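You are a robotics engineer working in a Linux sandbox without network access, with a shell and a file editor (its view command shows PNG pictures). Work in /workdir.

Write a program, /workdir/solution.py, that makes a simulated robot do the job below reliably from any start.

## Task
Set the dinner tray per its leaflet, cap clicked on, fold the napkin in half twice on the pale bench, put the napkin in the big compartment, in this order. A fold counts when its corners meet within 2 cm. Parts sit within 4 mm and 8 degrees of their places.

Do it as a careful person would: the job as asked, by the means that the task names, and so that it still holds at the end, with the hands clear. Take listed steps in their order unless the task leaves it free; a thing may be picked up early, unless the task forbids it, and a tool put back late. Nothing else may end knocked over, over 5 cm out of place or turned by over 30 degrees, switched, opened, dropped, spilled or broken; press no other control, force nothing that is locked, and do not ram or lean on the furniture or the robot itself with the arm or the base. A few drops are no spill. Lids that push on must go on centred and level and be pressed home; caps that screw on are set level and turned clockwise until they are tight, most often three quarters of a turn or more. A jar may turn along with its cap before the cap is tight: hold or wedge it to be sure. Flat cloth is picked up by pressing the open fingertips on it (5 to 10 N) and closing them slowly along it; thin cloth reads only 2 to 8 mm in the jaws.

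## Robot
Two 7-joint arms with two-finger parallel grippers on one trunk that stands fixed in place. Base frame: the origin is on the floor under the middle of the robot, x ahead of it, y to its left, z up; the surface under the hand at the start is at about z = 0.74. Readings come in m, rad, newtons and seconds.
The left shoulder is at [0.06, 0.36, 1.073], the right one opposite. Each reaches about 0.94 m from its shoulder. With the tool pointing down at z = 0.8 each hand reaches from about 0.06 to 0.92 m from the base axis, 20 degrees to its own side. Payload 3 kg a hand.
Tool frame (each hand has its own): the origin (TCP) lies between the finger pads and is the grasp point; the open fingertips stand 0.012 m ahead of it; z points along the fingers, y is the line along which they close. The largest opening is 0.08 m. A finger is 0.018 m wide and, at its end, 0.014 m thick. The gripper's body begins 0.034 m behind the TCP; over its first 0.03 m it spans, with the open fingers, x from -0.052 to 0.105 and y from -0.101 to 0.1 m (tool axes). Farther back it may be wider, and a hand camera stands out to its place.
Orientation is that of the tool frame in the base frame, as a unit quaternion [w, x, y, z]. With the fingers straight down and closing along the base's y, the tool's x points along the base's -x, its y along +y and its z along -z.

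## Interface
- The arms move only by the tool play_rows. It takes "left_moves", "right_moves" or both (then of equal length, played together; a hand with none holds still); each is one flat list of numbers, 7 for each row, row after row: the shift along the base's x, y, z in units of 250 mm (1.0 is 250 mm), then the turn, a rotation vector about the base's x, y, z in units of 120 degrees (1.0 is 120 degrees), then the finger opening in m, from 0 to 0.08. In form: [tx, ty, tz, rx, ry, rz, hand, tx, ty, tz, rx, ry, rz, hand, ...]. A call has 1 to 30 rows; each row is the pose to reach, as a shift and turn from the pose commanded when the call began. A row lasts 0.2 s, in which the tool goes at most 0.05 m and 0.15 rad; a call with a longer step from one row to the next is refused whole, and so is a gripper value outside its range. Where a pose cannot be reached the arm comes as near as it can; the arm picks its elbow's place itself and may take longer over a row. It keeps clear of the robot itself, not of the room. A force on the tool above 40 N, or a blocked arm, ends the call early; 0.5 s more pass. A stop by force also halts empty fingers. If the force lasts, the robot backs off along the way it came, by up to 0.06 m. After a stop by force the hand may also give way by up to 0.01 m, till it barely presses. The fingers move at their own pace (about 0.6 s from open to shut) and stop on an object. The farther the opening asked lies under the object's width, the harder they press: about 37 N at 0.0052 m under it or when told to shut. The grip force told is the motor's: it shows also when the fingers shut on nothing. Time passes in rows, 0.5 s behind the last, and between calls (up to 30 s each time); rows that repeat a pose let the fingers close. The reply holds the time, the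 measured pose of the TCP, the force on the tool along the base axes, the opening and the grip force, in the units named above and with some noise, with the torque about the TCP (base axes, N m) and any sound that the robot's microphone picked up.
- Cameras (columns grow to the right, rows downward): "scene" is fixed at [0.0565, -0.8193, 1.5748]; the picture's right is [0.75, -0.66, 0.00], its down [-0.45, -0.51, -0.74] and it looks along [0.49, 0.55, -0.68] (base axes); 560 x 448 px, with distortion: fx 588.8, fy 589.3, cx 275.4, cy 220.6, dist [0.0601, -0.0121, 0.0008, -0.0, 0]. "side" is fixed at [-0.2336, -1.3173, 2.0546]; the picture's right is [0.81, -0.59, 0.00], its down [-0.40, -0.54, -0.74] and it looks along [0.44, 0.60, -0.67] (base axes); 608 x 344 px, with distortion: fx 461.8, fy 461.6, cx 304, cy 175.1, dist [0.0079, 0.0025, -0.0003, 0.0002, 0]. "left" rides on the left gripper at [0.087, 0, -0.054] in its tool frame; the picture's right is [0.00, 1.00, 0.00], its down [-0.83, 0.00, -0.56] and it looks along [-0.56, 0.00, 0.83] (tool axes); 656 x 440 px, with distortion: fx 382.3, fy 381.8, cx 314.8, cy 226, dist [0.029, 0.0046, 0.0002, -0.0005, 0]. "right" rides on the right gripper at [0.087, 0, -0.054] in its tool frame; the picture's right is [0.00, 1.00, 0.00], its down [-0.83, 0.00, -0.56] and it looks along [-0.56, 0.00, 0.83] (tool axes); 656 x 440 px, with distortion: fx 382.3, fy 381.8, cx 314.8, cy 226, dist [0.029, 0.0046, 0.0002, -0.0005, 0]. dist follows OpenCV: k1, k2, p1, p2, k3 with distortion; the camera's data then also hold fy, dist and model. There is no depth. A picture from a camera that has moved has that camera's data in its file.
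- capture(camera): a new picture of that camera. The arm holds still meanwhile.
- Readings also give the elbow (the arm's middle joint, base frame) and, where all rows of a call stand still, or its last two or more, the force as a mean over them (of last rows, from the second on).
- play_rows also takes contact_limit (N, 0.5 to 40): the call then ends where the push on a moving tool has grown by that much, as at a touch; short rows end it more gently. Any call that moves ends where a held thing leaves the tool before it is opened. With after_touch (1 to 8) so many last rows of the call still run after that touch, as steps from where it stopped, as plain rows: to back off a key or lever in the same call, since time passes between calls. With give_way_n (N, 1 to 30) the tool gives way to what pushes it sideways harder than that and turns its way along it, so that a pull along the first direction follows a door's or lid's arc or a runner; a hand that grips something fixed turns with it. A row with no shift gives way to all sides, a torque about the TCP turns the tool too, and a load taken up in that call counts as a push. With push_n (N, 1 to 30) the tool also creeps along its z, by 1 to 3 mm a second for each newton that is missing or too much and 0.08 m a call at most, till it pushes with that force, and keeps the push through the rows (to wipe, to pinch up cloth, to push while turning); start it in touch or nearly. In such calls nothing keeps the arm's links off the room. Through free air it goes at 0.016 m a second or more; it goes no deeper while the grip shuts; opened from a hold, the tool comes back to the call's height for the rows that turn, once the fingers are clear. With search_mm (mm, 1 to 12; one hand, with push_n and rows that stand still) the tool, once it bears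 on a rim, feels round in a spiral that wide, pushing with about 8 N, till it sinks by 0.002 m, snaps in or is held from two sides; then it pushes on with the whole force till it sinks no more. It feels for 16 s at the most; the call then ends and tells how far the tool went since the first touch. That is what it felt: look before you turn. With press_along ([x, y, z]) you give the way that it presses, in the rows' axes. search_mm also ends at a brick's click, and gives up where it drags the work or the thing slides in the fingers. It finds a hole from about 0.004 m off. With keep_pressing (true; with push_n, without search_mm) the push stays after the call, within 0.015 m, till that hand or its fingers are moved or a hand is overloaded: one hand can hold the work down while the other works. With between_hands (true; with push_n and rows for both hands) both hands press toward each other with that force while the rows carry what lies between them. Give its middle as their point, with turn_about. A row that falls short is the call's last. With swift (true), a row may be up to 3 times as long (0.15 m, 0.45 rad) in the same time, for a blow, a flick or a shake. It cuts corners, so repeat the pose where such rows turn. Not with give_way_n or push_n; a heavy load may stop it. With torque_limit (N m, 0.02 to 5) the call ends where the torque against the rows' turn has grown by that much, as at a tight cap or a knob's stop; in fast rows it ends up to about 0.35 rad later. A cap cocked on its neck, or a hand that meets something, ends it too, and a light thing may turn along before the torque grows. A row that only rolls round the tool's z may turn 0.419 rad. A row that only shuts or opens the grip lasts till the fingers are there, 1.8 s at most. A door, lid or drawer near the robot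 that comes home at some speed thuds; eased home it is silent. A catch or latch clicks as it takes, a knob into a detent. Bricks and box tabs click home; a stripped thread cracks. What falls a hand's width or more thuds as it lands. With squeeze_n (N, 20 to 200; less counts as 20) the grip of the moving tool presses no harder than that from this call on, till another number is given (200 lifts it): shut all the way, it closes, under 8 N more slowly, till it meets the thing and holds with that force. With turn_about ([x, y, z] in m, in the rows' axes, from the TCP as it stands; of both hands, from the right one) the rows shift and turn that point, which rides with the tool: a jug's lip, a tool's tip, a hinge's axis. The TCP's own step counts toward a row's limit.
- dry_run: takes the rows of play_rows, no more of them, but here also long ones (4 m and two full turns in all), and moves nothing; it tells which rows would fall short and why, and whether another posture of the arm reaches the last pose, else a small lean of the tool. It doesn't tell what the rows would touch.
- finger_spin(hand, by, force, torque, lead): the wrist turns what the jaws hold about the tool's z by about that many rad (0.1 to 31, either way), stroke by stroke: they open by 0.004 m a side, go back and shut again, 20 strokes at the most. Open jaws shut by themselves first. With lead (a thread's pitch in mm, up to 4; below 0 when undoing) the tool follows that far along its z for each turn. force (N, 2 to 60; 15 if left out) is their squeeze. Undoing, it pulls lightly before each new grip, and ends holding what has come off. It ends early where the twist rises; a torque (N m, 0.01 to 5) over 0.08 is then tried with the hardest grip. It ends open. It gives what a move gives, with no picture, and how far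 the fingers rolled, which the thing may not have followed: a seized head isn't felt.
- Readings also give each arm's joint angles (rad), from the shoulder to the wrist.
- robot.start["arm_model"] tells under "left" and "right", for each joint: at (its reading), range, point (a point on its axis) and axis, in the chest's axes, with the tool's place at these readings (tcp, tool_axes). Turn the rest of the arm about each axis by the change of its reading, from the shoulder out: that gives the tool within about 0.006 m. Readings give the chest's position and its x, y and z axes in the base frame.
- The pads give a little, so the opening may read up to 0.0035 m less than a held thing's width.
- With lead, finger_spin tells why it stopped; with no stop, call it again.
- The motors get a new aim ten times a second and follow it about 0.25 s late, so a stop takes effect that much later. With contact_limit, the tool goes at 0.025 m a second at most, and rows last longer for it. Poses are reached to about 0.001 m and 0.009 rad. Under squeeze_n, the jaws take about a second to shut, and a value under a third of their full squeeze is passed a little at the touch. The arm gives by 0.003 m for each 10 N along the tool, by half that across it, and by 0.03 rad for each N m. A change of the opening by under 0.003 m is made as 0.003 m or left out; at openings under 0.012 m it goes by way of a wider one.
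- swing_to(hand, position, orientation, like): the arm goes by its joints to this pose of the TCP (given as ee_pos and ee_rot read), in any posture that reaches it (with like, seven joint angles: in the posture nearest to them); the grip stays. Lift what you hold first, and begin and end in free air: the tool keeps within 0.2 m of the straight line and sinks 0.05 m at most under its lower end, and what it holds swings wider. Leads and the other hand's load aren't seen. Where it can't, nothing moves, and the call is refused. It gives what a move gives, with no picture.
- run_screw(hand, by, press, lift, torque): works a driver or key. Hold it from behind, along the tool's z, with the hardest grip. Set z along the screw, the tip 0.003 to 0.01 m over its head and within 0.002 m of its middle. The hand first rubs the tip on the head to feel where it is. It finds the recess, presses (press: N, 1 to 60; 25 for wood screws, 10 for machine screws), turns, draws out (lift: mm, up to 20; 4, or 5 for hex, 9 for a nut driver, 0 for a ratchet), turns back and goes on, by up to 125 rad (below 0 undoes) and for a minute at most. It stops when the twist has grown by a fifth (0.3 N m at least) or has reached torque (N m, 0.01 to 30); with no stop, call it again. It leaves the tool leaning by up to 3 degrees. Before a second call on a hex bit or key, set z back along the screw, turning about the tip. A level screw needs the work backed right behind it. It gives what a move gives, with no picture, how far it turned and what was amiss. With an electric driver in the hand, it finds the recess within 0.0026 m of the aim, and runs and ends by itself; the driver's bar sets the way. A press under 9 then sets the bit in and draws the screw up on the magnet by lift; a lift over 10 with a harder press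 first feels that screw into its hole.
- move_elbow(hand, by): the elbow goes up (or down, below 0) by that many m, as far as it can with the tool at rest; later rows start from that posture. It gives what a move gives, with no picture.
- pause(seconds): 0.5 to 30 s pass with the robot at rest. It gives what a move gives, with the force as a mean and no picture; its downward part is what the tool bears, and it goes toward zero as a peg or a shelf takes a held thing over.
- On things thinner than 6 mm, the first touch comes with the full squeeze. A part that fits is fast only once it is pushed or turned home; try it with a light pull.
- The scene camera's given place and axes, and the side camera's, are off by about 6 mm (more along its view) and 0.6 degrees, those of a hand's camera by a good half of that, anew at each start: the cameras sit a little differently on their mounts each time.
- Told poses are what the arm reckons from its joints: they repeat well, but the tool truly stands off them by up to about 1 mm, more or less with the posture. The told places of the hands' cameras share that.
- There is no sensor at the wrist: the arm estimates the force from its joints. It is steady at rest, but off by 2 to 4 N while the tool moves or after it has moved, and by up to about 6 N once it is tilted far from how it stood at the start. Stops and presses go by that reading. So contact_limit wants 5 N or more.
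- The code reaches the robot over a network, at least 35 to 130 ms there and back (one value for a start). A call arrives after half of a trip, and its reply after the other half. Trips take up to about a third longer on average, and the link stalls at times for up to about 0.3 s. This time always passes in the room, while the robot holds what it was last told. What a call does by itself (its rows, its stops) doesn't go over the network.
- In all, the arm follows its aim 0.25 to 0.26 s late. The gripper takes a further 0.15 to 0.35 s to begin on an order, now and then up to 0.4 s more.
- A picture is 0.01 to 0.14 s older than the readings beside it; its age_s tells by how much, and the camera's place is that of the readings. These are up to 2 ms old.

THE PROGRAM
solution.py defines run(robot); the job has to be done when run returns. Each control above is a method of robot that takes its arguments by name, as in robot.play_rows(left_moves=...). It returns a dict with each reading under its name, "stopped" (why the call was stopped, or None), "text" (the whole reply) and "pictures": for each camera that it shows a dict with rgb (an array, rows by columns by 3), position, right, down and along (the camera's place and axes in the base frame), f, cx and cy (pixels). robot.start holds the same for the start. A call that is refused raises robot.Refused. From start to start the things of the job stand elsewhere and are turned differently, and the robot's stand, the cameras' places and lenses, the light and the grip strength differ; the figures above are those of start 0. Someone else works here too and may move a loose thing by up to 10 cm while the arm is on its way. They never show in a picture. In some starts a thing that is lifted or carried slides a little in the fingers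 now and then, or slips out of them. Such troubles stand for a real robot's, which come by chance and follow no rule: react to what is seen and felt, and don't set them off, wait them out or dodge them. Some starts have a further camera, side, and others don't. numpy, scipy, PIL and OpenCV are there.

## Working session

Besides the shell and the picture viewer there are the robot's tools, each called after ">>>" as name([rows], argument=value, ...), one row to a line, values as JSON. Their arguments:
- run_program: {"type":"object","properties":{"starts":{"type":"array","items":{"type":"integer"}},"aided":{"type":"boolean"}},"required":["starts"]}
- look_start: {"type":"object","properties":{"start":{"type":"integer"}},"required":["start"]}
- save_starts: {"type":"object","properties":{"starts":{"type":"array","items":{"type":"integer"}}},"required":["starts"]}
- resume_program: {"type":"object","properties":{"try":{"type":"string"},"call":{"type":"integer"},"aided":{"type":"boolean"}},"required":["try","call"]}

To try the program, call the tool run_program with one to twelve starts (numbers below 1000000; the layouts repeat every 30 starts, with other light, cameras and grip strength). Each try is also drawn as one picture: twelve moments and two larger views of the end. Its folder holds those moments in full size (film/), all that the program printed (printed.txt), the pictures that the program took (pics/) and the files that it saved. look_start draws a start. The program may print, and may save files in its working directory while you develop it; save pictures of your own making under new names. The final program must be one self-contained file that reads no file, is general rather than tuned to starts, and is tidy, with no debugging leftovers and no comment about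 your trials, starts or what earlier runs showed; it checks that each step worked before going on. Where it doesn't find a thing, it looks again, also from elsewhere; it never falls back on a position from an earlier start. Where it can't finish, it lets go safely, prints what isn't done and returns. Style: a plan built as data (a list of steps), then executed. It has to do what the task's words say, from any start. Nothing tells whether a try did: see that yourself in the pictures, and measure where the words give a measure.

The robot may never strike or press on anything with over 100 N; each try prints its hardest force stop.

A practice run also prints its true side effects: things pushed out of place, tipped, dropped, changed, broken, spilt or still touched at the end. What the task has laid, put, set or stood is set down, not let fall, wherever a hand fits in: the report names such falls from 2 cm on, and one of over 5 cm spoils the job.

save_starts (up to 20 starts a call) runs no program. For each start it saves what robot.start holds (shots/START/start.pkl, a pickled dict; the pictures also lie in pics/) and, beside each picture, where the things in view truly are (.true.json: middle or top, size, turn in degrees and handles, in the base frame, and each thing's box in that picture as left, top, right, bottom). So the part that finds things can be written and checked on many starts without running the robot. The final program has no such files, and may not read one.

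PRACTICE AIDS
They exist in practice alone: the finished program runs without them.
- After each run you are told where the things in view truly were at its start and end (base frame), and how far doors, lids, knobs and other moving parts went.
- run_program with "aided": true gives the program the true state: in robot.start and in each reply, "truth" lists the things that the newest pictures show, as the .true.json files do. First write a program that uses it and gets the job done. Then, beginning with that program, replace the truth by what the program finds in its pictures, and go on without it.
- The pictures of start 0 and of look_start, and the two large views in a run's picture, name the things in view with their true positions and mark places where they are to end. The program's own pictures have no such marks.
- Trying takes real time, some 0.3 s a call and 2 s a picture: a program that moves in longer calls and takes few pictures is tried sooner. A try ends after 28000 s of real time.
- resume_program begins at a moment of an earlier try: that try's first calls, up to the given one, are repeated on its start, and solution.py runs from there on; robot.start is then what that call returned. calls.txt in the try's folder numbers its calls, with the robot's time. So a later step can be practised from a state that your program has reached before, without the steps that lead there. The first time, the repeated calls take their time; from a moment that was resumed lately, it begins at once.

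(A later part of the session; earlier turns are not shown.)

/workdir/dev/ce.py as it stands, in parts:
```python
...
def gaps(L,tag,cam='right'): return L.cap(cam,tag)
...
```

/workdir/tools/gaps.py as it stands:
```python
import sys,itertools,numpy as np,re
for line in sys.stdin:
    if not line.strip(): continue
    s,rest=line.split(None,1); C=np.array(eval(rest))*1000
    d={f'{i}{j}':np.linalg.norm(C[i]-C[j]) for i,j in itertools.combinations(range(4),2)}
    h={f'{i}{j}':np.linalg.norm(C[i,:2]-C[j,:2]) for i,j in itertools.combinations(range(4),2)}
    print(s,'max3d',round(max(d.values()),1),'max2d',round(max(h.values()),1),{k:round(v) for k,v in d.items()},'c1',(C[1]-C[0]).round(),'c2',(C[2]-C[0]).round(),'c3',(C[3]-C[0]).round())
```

View /workdir/runs/118_start301/film.png

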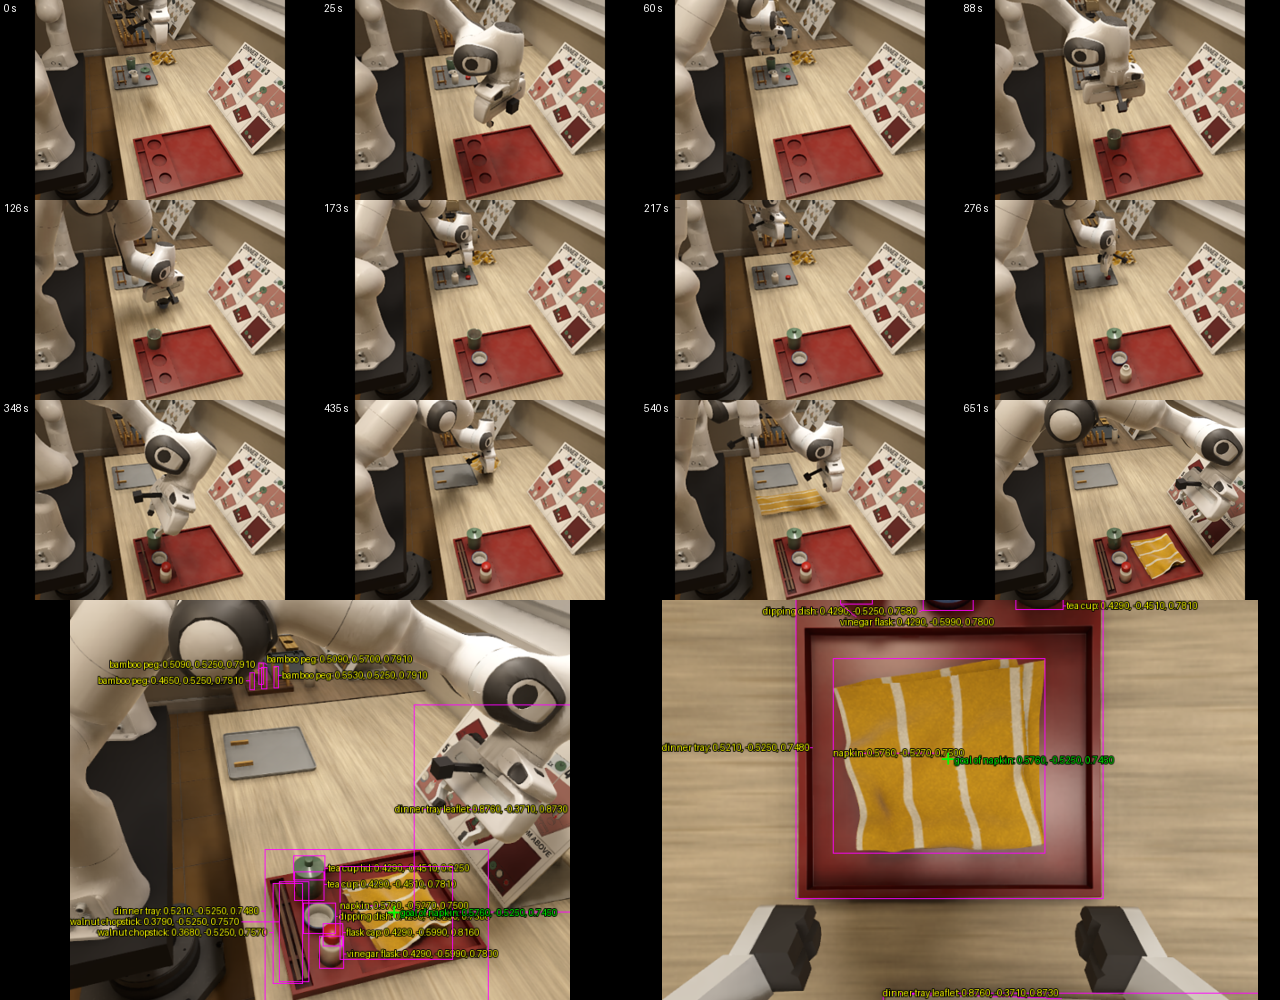

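```bash
cd /workdir; cp solution.py /workdir/dev/clean_118.py
cat tools/vec.py; python3 tools/vec.py 117
```

```text
import sys,re,glob
import numpy as np
for pre in sys.argv[1:]:
  for d in sorted(glob.glob(f'/workdir/runs/{pre}*/log.txt'),key=lambda d:int(d.split('start')[-1].split('/')[0])):
    out={}; step=''
    for l in open(d):
        if l.startswith('STEP'): step=l.split(' call')[0].split()[-1]
        elif l.startswith('N [[') and step in('check_fold_once','check_creased','check_fold_twice','check_pressed','check_stowed'):
            C=np.array(eval(l.split()[1])); out[step[6:]]=str((C[1:]-C[0]).tolist() if step not in('check_fold_once','check_creased') else [(C[1]-C[0]).tolist(),(C[2]-C[3]).tolist()]).replace(' ','')
    print(d.split('/')[-2].replace('start','s'),*out.values())
117_s153 [[5,-7,-1],[4,-6,-1]] [[4,-8,-1],[9,5,9],[5,10,8]] [[4,-8,-1],[8,5,4],[4,10,4]] [[5,-6,-1],[4,-2,6],[3,2,6]]
117_s154 [[6,-8,-2],[4,-7,-1]] [[5,-8,0],[9,-3,12],[6,1,11]] [[4,-8,0],[7,-4,9],[4,1,9]] [[5,-6,0],[4,-4,8],[3,1,9]]
117_s155 [[7,-5,-1],[5,-6,-1]] [[6,-5,-1],[9,-9,12],[1,-7,1]] [[6,-5,0],[7,-8,10],[1,-6,1]] [[7,-4,-1],[2,-17,7],[-4,-16,-2]]
117_s156 [[5,-8,-2],[5,-7,-1]] [[4,-8,-1],[11,-13,11],[8,-8,10]] [[5,-7,-1],[10,-12,9],[8,-7,9]] [[3,-8,-2],[13,-17,8],[5,-12,9]]
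117_s157 [[-33,18,0],[4,-6,-1]] [[-28,28,0],[-25,23,3],[-27,26,3]] [[-28,28,0],[-26,22,1],[-28,25,1]] [[-19,39,2],[-20,23,4],[-25,26,2]]
117_s159 [[4,-9,-2],[2,-3,-1]] [[2,-10,-1],[12,3,12],[8,5,10]] [[2,-10,0],[10,4,4],[7,6,4]] [[3,-7,0],[4,0,9],[4,2,8]]
117_s164 [[7,-6,0],[5,-8,-1]] [[7,-5,0],[11,0,10],[8,5,9]] [[7,-5,-1],[10,0,6],[7,6,6]] [[7,-4,-1],[9,-5,6],[6,2,6]]
117_s166 [[2,-8,0],[3,-6,-1]] [[4,-5,0],[11,3,11],[8,8,9]] [[4,-6,0],[11,2,10],[7,7,8]] [[4,-3,0],[6,-2,10],[6,4,10]]
117_s168 [[7,-11,-2],[5,-6,-1]] [[6,-10,0],[10,-2,13],[7,5,11]] [[5,-10,0],[7,-2,6],[5,5,7]] [[7,-5,0],[5,-8,8],[3,-2,8]]
117_s170 [[3,-10,1],[3,-6,-1]] [[5,-10,0],[13,6,9],[8,11,3]] [[4,-10,0],[11,6,6],[7,11,3]] [[6,-4,0],[7,-1,9],[5,4,9]]
117_s197 [[2,-12,4],[5,-8,-1]] [[4,-12,0],[10,3,7],[8,8,7]] [[4,-12,0],[9,4,4],[7,9,4]] [[10,-3,0],[6,12,5],[4,11,5]]
117_s212 [[7,-11,1],[7,-10,-1]] [[7,-11,-1],[6,-2,11],[1,2,10]] [[7,-10,-1],[4,-1,7],[0,3,7]] [[8,-6,-1],[7,-3,8],[0,-1,7]]
```

```bash
cd /workdir; cat src/a_base.py src/b_arms.py | head -240; ls runs/118_start301/pics | tail -30
```

```text
"""Sets the dinner tray, folds the napkin twice and lays it in the big compartment."""
import contextlib
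import copy
import functools
import math
from collections import Counter, namedtuple

import cv2
import numpy as np
from scipy import ndimage
from scipy.optimize import least_squares
from scipy.spatial.transform import Rotation

HANDS = ("left", "right")
UP = np.array([0.0, 0.0, 1.0])
BENCH = 0.74                # height of the bench top
TIP = 0.012                 # the fingertips stand this far ahead of the TCP
WIDE = 0.08                 # the largest opening
ROW_TIME = 0.2
CAMERA = np.array([0.087, 0.0, -0.054])     # a hand's camera and its line of sight, in tool axes
SIGHT = np.array([-0.5626, 0.0, 0.8267])
FINGERS_DOWN = Rotation.from_quat([0.0, 1.0, 0.0, 0.0])


class Failed(Exception):
    """Something that could not be done."""


# ---------------------------------------------------------------- geometry (m and degrees)

def norm(v):
    return np.linalg.norm(v, axis=-1)


def unit(v):
    v = np.asarray(v, float)
    return v / np.maximum(norm(v), 1e-12)[..., None]


def heading(angle):
    return np.stack([np.cos(np.radians(angle)), np.sin(np.radians(angle))], -1)


def bearing(v):
    return math.degrees(math.atan2(v[1], v[0]))


def left_of(v):
    v = np.asarray(v, float)
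    return np.stack([-v[..., 1], v[..., 0]], -1)


def wrap(angle, period=360.0):
    return (angle + period / 2) % period - period / 2


def at(xy, z):
    xy = np.asarray(xy, float)[..., :2]
    return np.concatenate([xy, np.broadcast_to(z, xy.shape[:-1])[..., None]], -1)


def placed(local, pose):
    """Plane points given in the frame of a pose (x, y, yaw), in the base frame."""
    local, ahead = np.asarray(local, float), heading(pose[2])
    return np.asarray(pose[:2]) + local[..., :1] * ahead + local[..., 1:2] * left_of(ahead)


def seen_from(points, pose):
    """The inverse of placed."""
    offset, ahead = np.asarray(points, float)[..., :2] - pose[:2], heading(pose[2])
    return np.stack([offset @ ahead, offset @ left_of(ahead)], -1)


def down(yaw=0.0, pitch=0.0):
    """Fingers down. At yaw 0 the camera is on the robot's side; pitch leans the fingertips toward it."""
    return Rotation.from_euler("yz", [pitch, yaw], degrees=True) * FINGERS_DOWN


def tips_at(point, rotation, opening=None):
    """The waypoint that brings the fingertips to a point."""
    return np.asarray(point, float) - rotation.apply([0, 0, TIP]), rotation, opening


def looking_at(xy, height, yaw=0.0, pitch=34.0, opening=WIDE):
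    """The waypoint from which a hand's camera, this high over the bench, has a spot in its middle."""
    rotation = down(yaw, pitch)
    sight = rotation.apply(SIGHT)
    return at(xy, BENCH) + sight * height / sight[2] - rotation.apply(CAMERA), rotation, opening


# ---------------------------------------------------------------- arms

SHOULDER = {"left": np.array([0.06, 0.36]), "right": np.array([0.06, -0.36])}
WRIST_MIDDLE = {"left": -45.0, "right": 45.0}   # the middle of the yaw's range, from the arm's bearing
WRIST_SWING = 150.0
SAFE_HEIGHT = 0.89                              # the TCP passes over all that lies on the bench


def free_yaw(hand, xy, yaw):
    """The yaw as the wrist counts it at this spot, and how far it lies from the end of its range."""
    middle = bearing(xy[:2] - SHOULDER[hand]) + WRIST_MIDDLE[hand]
    return middle + wrap(yaw - middle), WRIST_SWING - abs(wrap(yaw - middle))


class Arms:
    """Moves the hands through waypoints (position, rotation, opening); None keeps the last value."""

    def __init__(self, robot):
        self.robot = robot
        self.state = robot.start
        self.snaps = 0          # how often the microphone has heard something click home
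        self.grip = {hand: min(WIDE, robot.start[hand + "_opening"]) for hand in HANDS}

    def pos(self, hand):
        return np.array(self.state[hand + "_ee_pos"], float)

    def rot(self, hand):
        w, x, y, z = self.state[hand + "_ee_rot"]
        return Rotation.from_quat([x, y, z, w])

    def tips(self, hand):
        return self.pos(hand) + self.rot(hand).apply([0, 0, TIP])

    def yaw(self, hand):
        return free_yaw(hand, self.pos(hand), bearing(self.rot(hand).apply([0, 1, 0])) - 90)[0]

    def opening(self, hand):
        return self.state[hand + "_opening"]

    def holds(self, hand):
        return self.opening(hand) > self.grip[hand] + 0.001 and self.state[hand + "_grasp_force"] > 1

    def call(self, name, **arguments):
        reply = getattr(self.robot, name)(**arguments)
        if "left_ee_pos" in reply:
            self.state = reply
        self.snaps += "snap" in reply["text"].partition("heard")[2]
        return reply

    def _rows(self, paths, speed, turn_speed):
        """Cuts the legs between waypoints into rows, the same number for both hands."""
        last = {hand: (self.pos(hand), self.rot(hand), self.grip[hand]) for hand in paths}
        rows = {hand: [] for hand in paths}
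        for leg in zip(*paths.values()):
            goals, count = {}, 1
            for hand, waypoint in zip(paths, leg):
                given = tuple(waypoint) + (None,) * (3 - len(waypoint))
                p, r, g = (old if new is None else new for old, new in zip(last[hand], given))
                goals[hand] = (np.asarray(p, float), r, g)
                count = max(count, math.ceil(norm(p - last[hand][0]) / (speed * ROW_TIME)),
                            math.ceil((r * last[hand][1].inv()).magnitude() / (turn_speed * ROW_TIME)))
            for hand, (p, r, g) in goals.items():
                p0, r0, _ = last[hand]
                turn = (r * r0.inv()).as_rotvec()
                rows[hand] += [(p0 + (p - p0) * k / count, Rotation.from_rotvec(turn * k / count) * r0, g)
                               for k in range(1, count + 1)]
            last = goals
        return rows

    def _moves(self, rows):
        moves = {}
        for hand, own in rows.items():
            p0, r0 = self.pos(hand), self.rot(hand)
            moves[hand + "_moves"] = [float(v) for p, r, g in own for v in (
                *((p - p0) / 0.25), *((r * r0.inv()).as_rotvec() / math.radians(120)), np.clip(g, 0, WIDE))]
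        return moves

    def follow(self, paths, speed=0.2, turn_speed=0.7, **options):
        """Plays {hand: waypoints}; gives why it was stopped, or None."""
        rows = self._rows(paths, speed, turn_speed)
        total = len(next(iter(rows.values())))
        size = math.ceil(total / math.ceil(total / 30))
        for first in range(0, total, size):
            part = {hand: own[first:first + size] for hand, own in rows.items()}
            reply = self.call("play_rows", **self._moves(part), **options)
            self.grip.update({hand: own[-1][2] for hand, own in part.items()})
            if reply["stopped"]:
                return reply["stopped"]
            for hand, own in part.items():
                p, r, _ = own[-1]
                if "push_n" not in options and (norm(self.pos(hand) - p) > 0.015
                                                or (self.rot(hand) * r.inv()).magnitude() > 0.08):
                    return f"the {hand} arm fell short"
        return None

    def move(self, hand, *waypoints, **options):
        return self.follow({hand: list(waypoints)}, **options)

    def go(self, *poses, **options):
        """Plays a list of {hand: waypoint}, which has to run through."""
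        stopped = self.follow({hand: [pose[hand] for pose in poses] for hand in poses[0]}, **options)
        if stopped:
            raise Failed(stopped)

    def rise(self, hand, by, opening=None):
        return self.move(hand, (self.pos(hand) + by * UP, None, opening), speed=0.12)

    def straighten(self, hand, slack=0.7):
        """Brings the elbow back over the line from shoulder to hand, if it has wandered off."""
        joints = self.state[hand + "_joint angles"]
        toward = math.radians(bearing(self.pos(hand)[:2] - SHOULDER[hand]))
        if max(abs(joints[2]), abs(joints[4])) > slack:
            self.go({hand: (at(self.pos(hand), max(self.pos(hand)[2], SAFE_HEIGHT + 0.06)),)})
            roll = toward - math.radians(self.yaw(hand))
            side = 1 if hand == "right" else -1
            with contextlib.suppress(self.robot.Refused):
                self.call("swing_to", hand=hand, position=self.state[hand + "_ee_pos"],
                          orientation=self.state[hand + "_ee_rot"],
                          like=[side * toward, joints[1], 0.0, joints[3], 0.0, joints[5], side * roll])

    def swivel(self, hand, to):
        """Swings the elbow about the line from shoulder to wrist, till the upper arm's roll is at least this."""
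        joints = np.array(self.state[hand + "_joint angles"])
        if joints[2] < to - 0.1:
            with contextlib.suppress(self.robot.Refused):
                self.call("swing_to", hand=hand, position=self.state[hand + "_ee_pos"],
                          orientation=self.state[hand + "_ee_rot"],
                          like=list(joints + (to - joints[2]) * np.array([-1, 0, 1, 0, -0.6, 0, 0.4])))

    def travel(self, **goals):
        """Takes empty hands up, over and down to their waypoints, turning each wrist the way it can."""
        legs = [{}, {}, {}, {}]
        for hand, (position, rotation, opening) in goals.items():
            self.straighten(hand)
            here = self.pos(hand)
            first, last = (at(p, max(p[2], SAFE_HEIGHT)) for p in (here, position))
            turn = free_yaw(hand, position, bearing(rotation.apply([0, 1, 0])) - 90)[0] - self.yaw(hand)
            halfway = Rotation.from_euler("z", -turn / 2, degrees=True) * rotation
            for leg, waypoint in zip(legs, [(first,), ((first + last) / 2, halfway, opening), (last, rotation),
                                            (position,)]):
                leg[hand] = waypoint
        self.go(*legs, speed=0.24)


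195_left.json
195_left.png
202_right.json
202_right.png
211_left.json
211_left.png
216_left.json
216_left.png
229_right.json
229_right.png
232_right.json
232_right.png
242_right.json
242_right.png
245_right.json
245_right.png
261_right.json
261_right.png
264_left.json
264_left.png
270_left.json
270_left.png
273_left.json
273_left.png
284_right.json
284_right.png
292_right.json
292_right.png
303_right.json
303_right.png
```

```bash
cd /workdir; cat tools/ly.py tools/stage.py; python3 tools/stage.py 117; python3 tools/ly.py 117
```

```text
import sys,re,glob,ast,numpy as np
# sideways bookkeeping of fold 2 (last attempt)
for pre in sys.argv[1:]:
  for d in sorted(glob.glob(f'/workdir/runs/{pre}_*')):
    L=open(d+'/log.txt').read().split('\n'); s=[i for i,l in enumerate(L) if l.startswith('STEP') and ' fold_twice call' in l]
    if not s: continue
    H=None;rows=[];seen=[]
    for l in L[s[-1]:]:
        m=re.search(r'l\[\d+\] (\[.*?\]).*?o=([\d.]+).*r\[\d+\] (\[.*?\])',l)
        if m: H=np.array(ast.literal_eval(m[1]))*1000;R=np.array(ast.literal_eval(m[3]))*1000
        if l.startswith('C left sees'): seen.append(np.array([float(v) for v in l[l.index('[')+1:-1].split()])*1000)
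        if l.startswith('N ') and '[[' in l: rows.append((np.array(ast.literal_eval(l[l.index('[['):l.index(']]')+2])),H,R))
        if 'press_hem' in l: break
    if len(rows)<6: continue
    C0,H0,R0=rows[0];C1,H1,_=rows[1];C2,H2,_=rows[2];C3,H3,_=rows[3];C5=rows[5][0]
    f=lambda v:str(np.round(v[:2]).astype(int)).replace('  ',' ')
    print(d[-9:].replace('start','s'),len(s),'yaw',round(np.degrees(np.arctan2(*(C0[3]-C0[0])[1::-1])),1),'c3-h0',f(C0[3]-H0),'h1-h0',f(H1-H0),'c3-h2',f(C2[3]-H2),'c0 swerve',round(C2[0,1]-C0[0,1]),'free-c0',f(seen[2]-C2[0,:2]),'err',f(seen[0]-C0[3,:2]),'h3-h2',f(H3-H2),'h3-c0',f(H3-C3[0]),'c3-h3',f(C5[3]-H3),'c3-c0',f(C5[3]-C5[0]))
import sys,re,glob,ast,numpy as np
# c3 and c2 relative to the left hand's release spot, stage by stage
A=[]
for pre in sys.argv[1:]:
  for d in sorted(glob.glob(f'/workdir/runs/{pre}_*')):
    L=open(d+'/log.txt').read().split('\n'); s=[i for i,l in enumerate(L) if l.startswith('STEP') and ' fold_twice call' in l]
    if not s: continue
    H=None;rows=[]
    for l in L[s[-1]:]:
        m=re.search(r'l\[\d+\] (\[.*?\]).*?o=([\d.]+).*r\[\d+\] (\[.*?\])',l)
        if m: H=np.array(ast.literal_eval(m[1]))*1000
        if l.startswith('N ') and '[[' in l: rows.append((l.split()[1][:4],np.array(ast.literal_eval(l[l.index('[['):l.index(']]')+2])),H))
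        if 'press_hem' in l: break
    k=[i for i,r in enumerate(rows) if r[0]=='rele']
    if not k: continue
    k=k[0]; H=np.r_[rows[k][2][:2],740]; f=lambda v:'(%3d %3d %2d)'%tuple(np.round(v))
    print(d[-3:],'m %2d'%(H[1]-rows[k-1][2][1]),'held',f(rows[k-1][1][3]-rows[k-1][2]+[0,0,0]),'c3',*[f(r[1][3]-H) for r in rows[k:k+3]],'c0',*[f(r[1][0]-H) for r in rows[k-1:k+3:3]])
153 m 22 held (  1  16 -13) c3 (-34  23 21) (-32  22 21) (-36  25 10) c0 (-44  16  3) (-40  15  2)
154 m 17 held (  1  16 -13) c3 (-36  18 20) (-32  12 20) (-36  14 12) c0 (-46  20  6) (-42  13  1)
155 m 21 held (  1   2  4) c3 (-42  15  9) (-37  10  9) (-36  16  3) c0 (-44  22  5) (-37  23  2)
156 m 25 held (  2  15 -14) c3 (-42  16 15) (-37   8 15) (-36   8 12) c0 (-49  20  4) (-44  16  2)
157 m  4 held (  1  12 -12) c3 (-22   4 37) (-41  10 19) (-37  14 11) c0 (-16 -10 10) (-10 -12  8)
159 m 28 held (  1  15 -13) c3 (-33  23 22) (-29  26 21) (-32  30 12) c0 (-46  20  3) (-40  25  2)
164 m 17 held (  1  17 -13) c3 (-32  21 20) (-31  15 20) (-36  16 10) c0 (-49  19  6) (-44  11  1)
166 m 18 held (  1  15 -12) c3 (-29  19 22) (-24  16 22) (-33  19 10) c0 (-47  16  1) (-41  11  1)
168 m 23 held (  2  17 -14) c3 (-39  24 15) (-36  25 15) (-36  26 12) c0 (-47  21  5) (-43  21  1)
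170 m 22 held (  1  15 -14) c3 (-34  22 23) (-30  19 22) (-37  22  4) c0 (-48  17  1) (-45  11  1)
197 m 19 held (  0  16 -14) c3 (-38  23 14) (-36  27  8) (-33  26  8) c0 (-48  16  1) (-41  18  1)
212 m 20 held (  1  14 -13) c3 (-38  14 21) (-31  14 21) (-38  17 12) c0 (-45  14  4) (-39  15  2)
_s153 1 yaw 0.2 c3-h0 [ 7 13] h1-h0 [-66 -4] c3-h2 [ 1 16] c0 swerve 22 free-c0 [-2 4] err [4 3] h3-h2 [-49 23] h3-c0 [ 46 -15] c3-h3 [-36 25] c3-c0 [ 5 10]
_s154 1 yaw 0.2 c3-h0 [ 7 15] h1-h0 [-66 -5] c3-h2 [ 1 16] c0 swerve 19 free-c0 [-3 -5] err [ 3 -2] h3-h2 [-47 18] h3-c0 [ 47 -20] c3-h3 [-36 14] c3-c0 [6 1]
_s155 1 yaw 0.4 c3-h0 [ 7 15] h1-h0 [-68 -5] c3-h2 [1 2] c0 swerve 26 free-c0 [ 1 -2] err [8 0] h3-h2 [-53 21] h3-c0 [ 44 -22] c3-h3 [-36 16] c3-c0 [ 1 -7]
_s156 1 yaw -0.4 c3-h0 [ 4 12] h1-h0 [-67 -5] c3-h2 [ 2 15] c0 swerve 26 free-c0 [2 0] err [6 2] h3-h2 [-45 26] h3-c0 [ 50 -20] c3-h3 [-36  8] c3-c0 [ 8 -8]
_s157 1 yaw 11.7 c3-h0 [ 8 11] h1-h0 [-59 -8] c3-h2 [ 1 12] c0 swerve 35 free-c0 [-32 20] err [2 2] h3-h2 [-48  5] h3-c0 [16 11] c3-h3 [-37 14] c3-c0 [-27 26]
_s159 1 yaw -3.6 c3-h0 [ 7 12] h1-h0 [-72 -3] c3-h2 [ 1 15] c0 swerve 14 free-c0 [-1 -3] err [4 0] h3-h2 [-43 28] h3-c0 [ 47 -20] c3-h3 [-32 30] c3-c0 [8 5]
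_s164 1 yaw 0.5 c3-h0 [ 5 13] h1-h0 [-67 -5] c3-h2 [ 1 17] c0 swerve 20 free-c0 [-2 0] err [0 4] h3-h2 [-50 18] h3-c0 [ 49 -19] c3-h3 [-36 16] c3-c0 [8 5]
_s166 1 yaw 0.2 c3-h0 [ 7 12] h1-h0 [-67 -6] c3-h2 [ 1 15] c0 swerve 18 free-c0 [4 0] err [8 2] h3-h2 [-46 19] h3-c0 [ 48 -15] c3-h3 [-33 19] c3-c0 [8 8]
_s168 1 yaw -0.2 c3-h0 [ 6 14] h1-h0 [-67 -5] c3-h2 [ 2 17] c0 swerve 24 free-c0 [-4 -4] err [ 2 -3] h3-h2 [-50 23] h3-c0 [ 48 -21] c3-h3 [-36 26] c3-c0 [7 5]
_s170 1 yaw -0.4 c3-h0 [ 8 14] h1-h0 [-66 -4] c3-h2 [ 1 15] c0 swerve 19 free-c0 [-1 1] err [0 0] h3-h2 [-45 23] h3-c0 [ 51 -16] c3-h3 [-37 22] c3-c0 [ 8 11]
_s197 1 yaw 0.2 c3-h0 [ 7 13] h1-h0 [-66 -5] c3-h2 [ 0 16] c0 swerve 17 free-c0 [2 3] err [5 1] h3-h2 [-49 20] h3-c0 [ 48 -16] c3-h3 [-33 26] c3-c0 [8 8]
_s212 1 yaw 0.4 c3-h0 [ 6 13] h1-h0 [-65 -6] c3-h2 [ 1 14] c0 swerve 17 free-c0 [-2 1] err [ 5 -2] h3-h2 [-52 21] h3-c0 [ 45 -14] c3-h3 [-38 17] c3-c0 [1 2]
```

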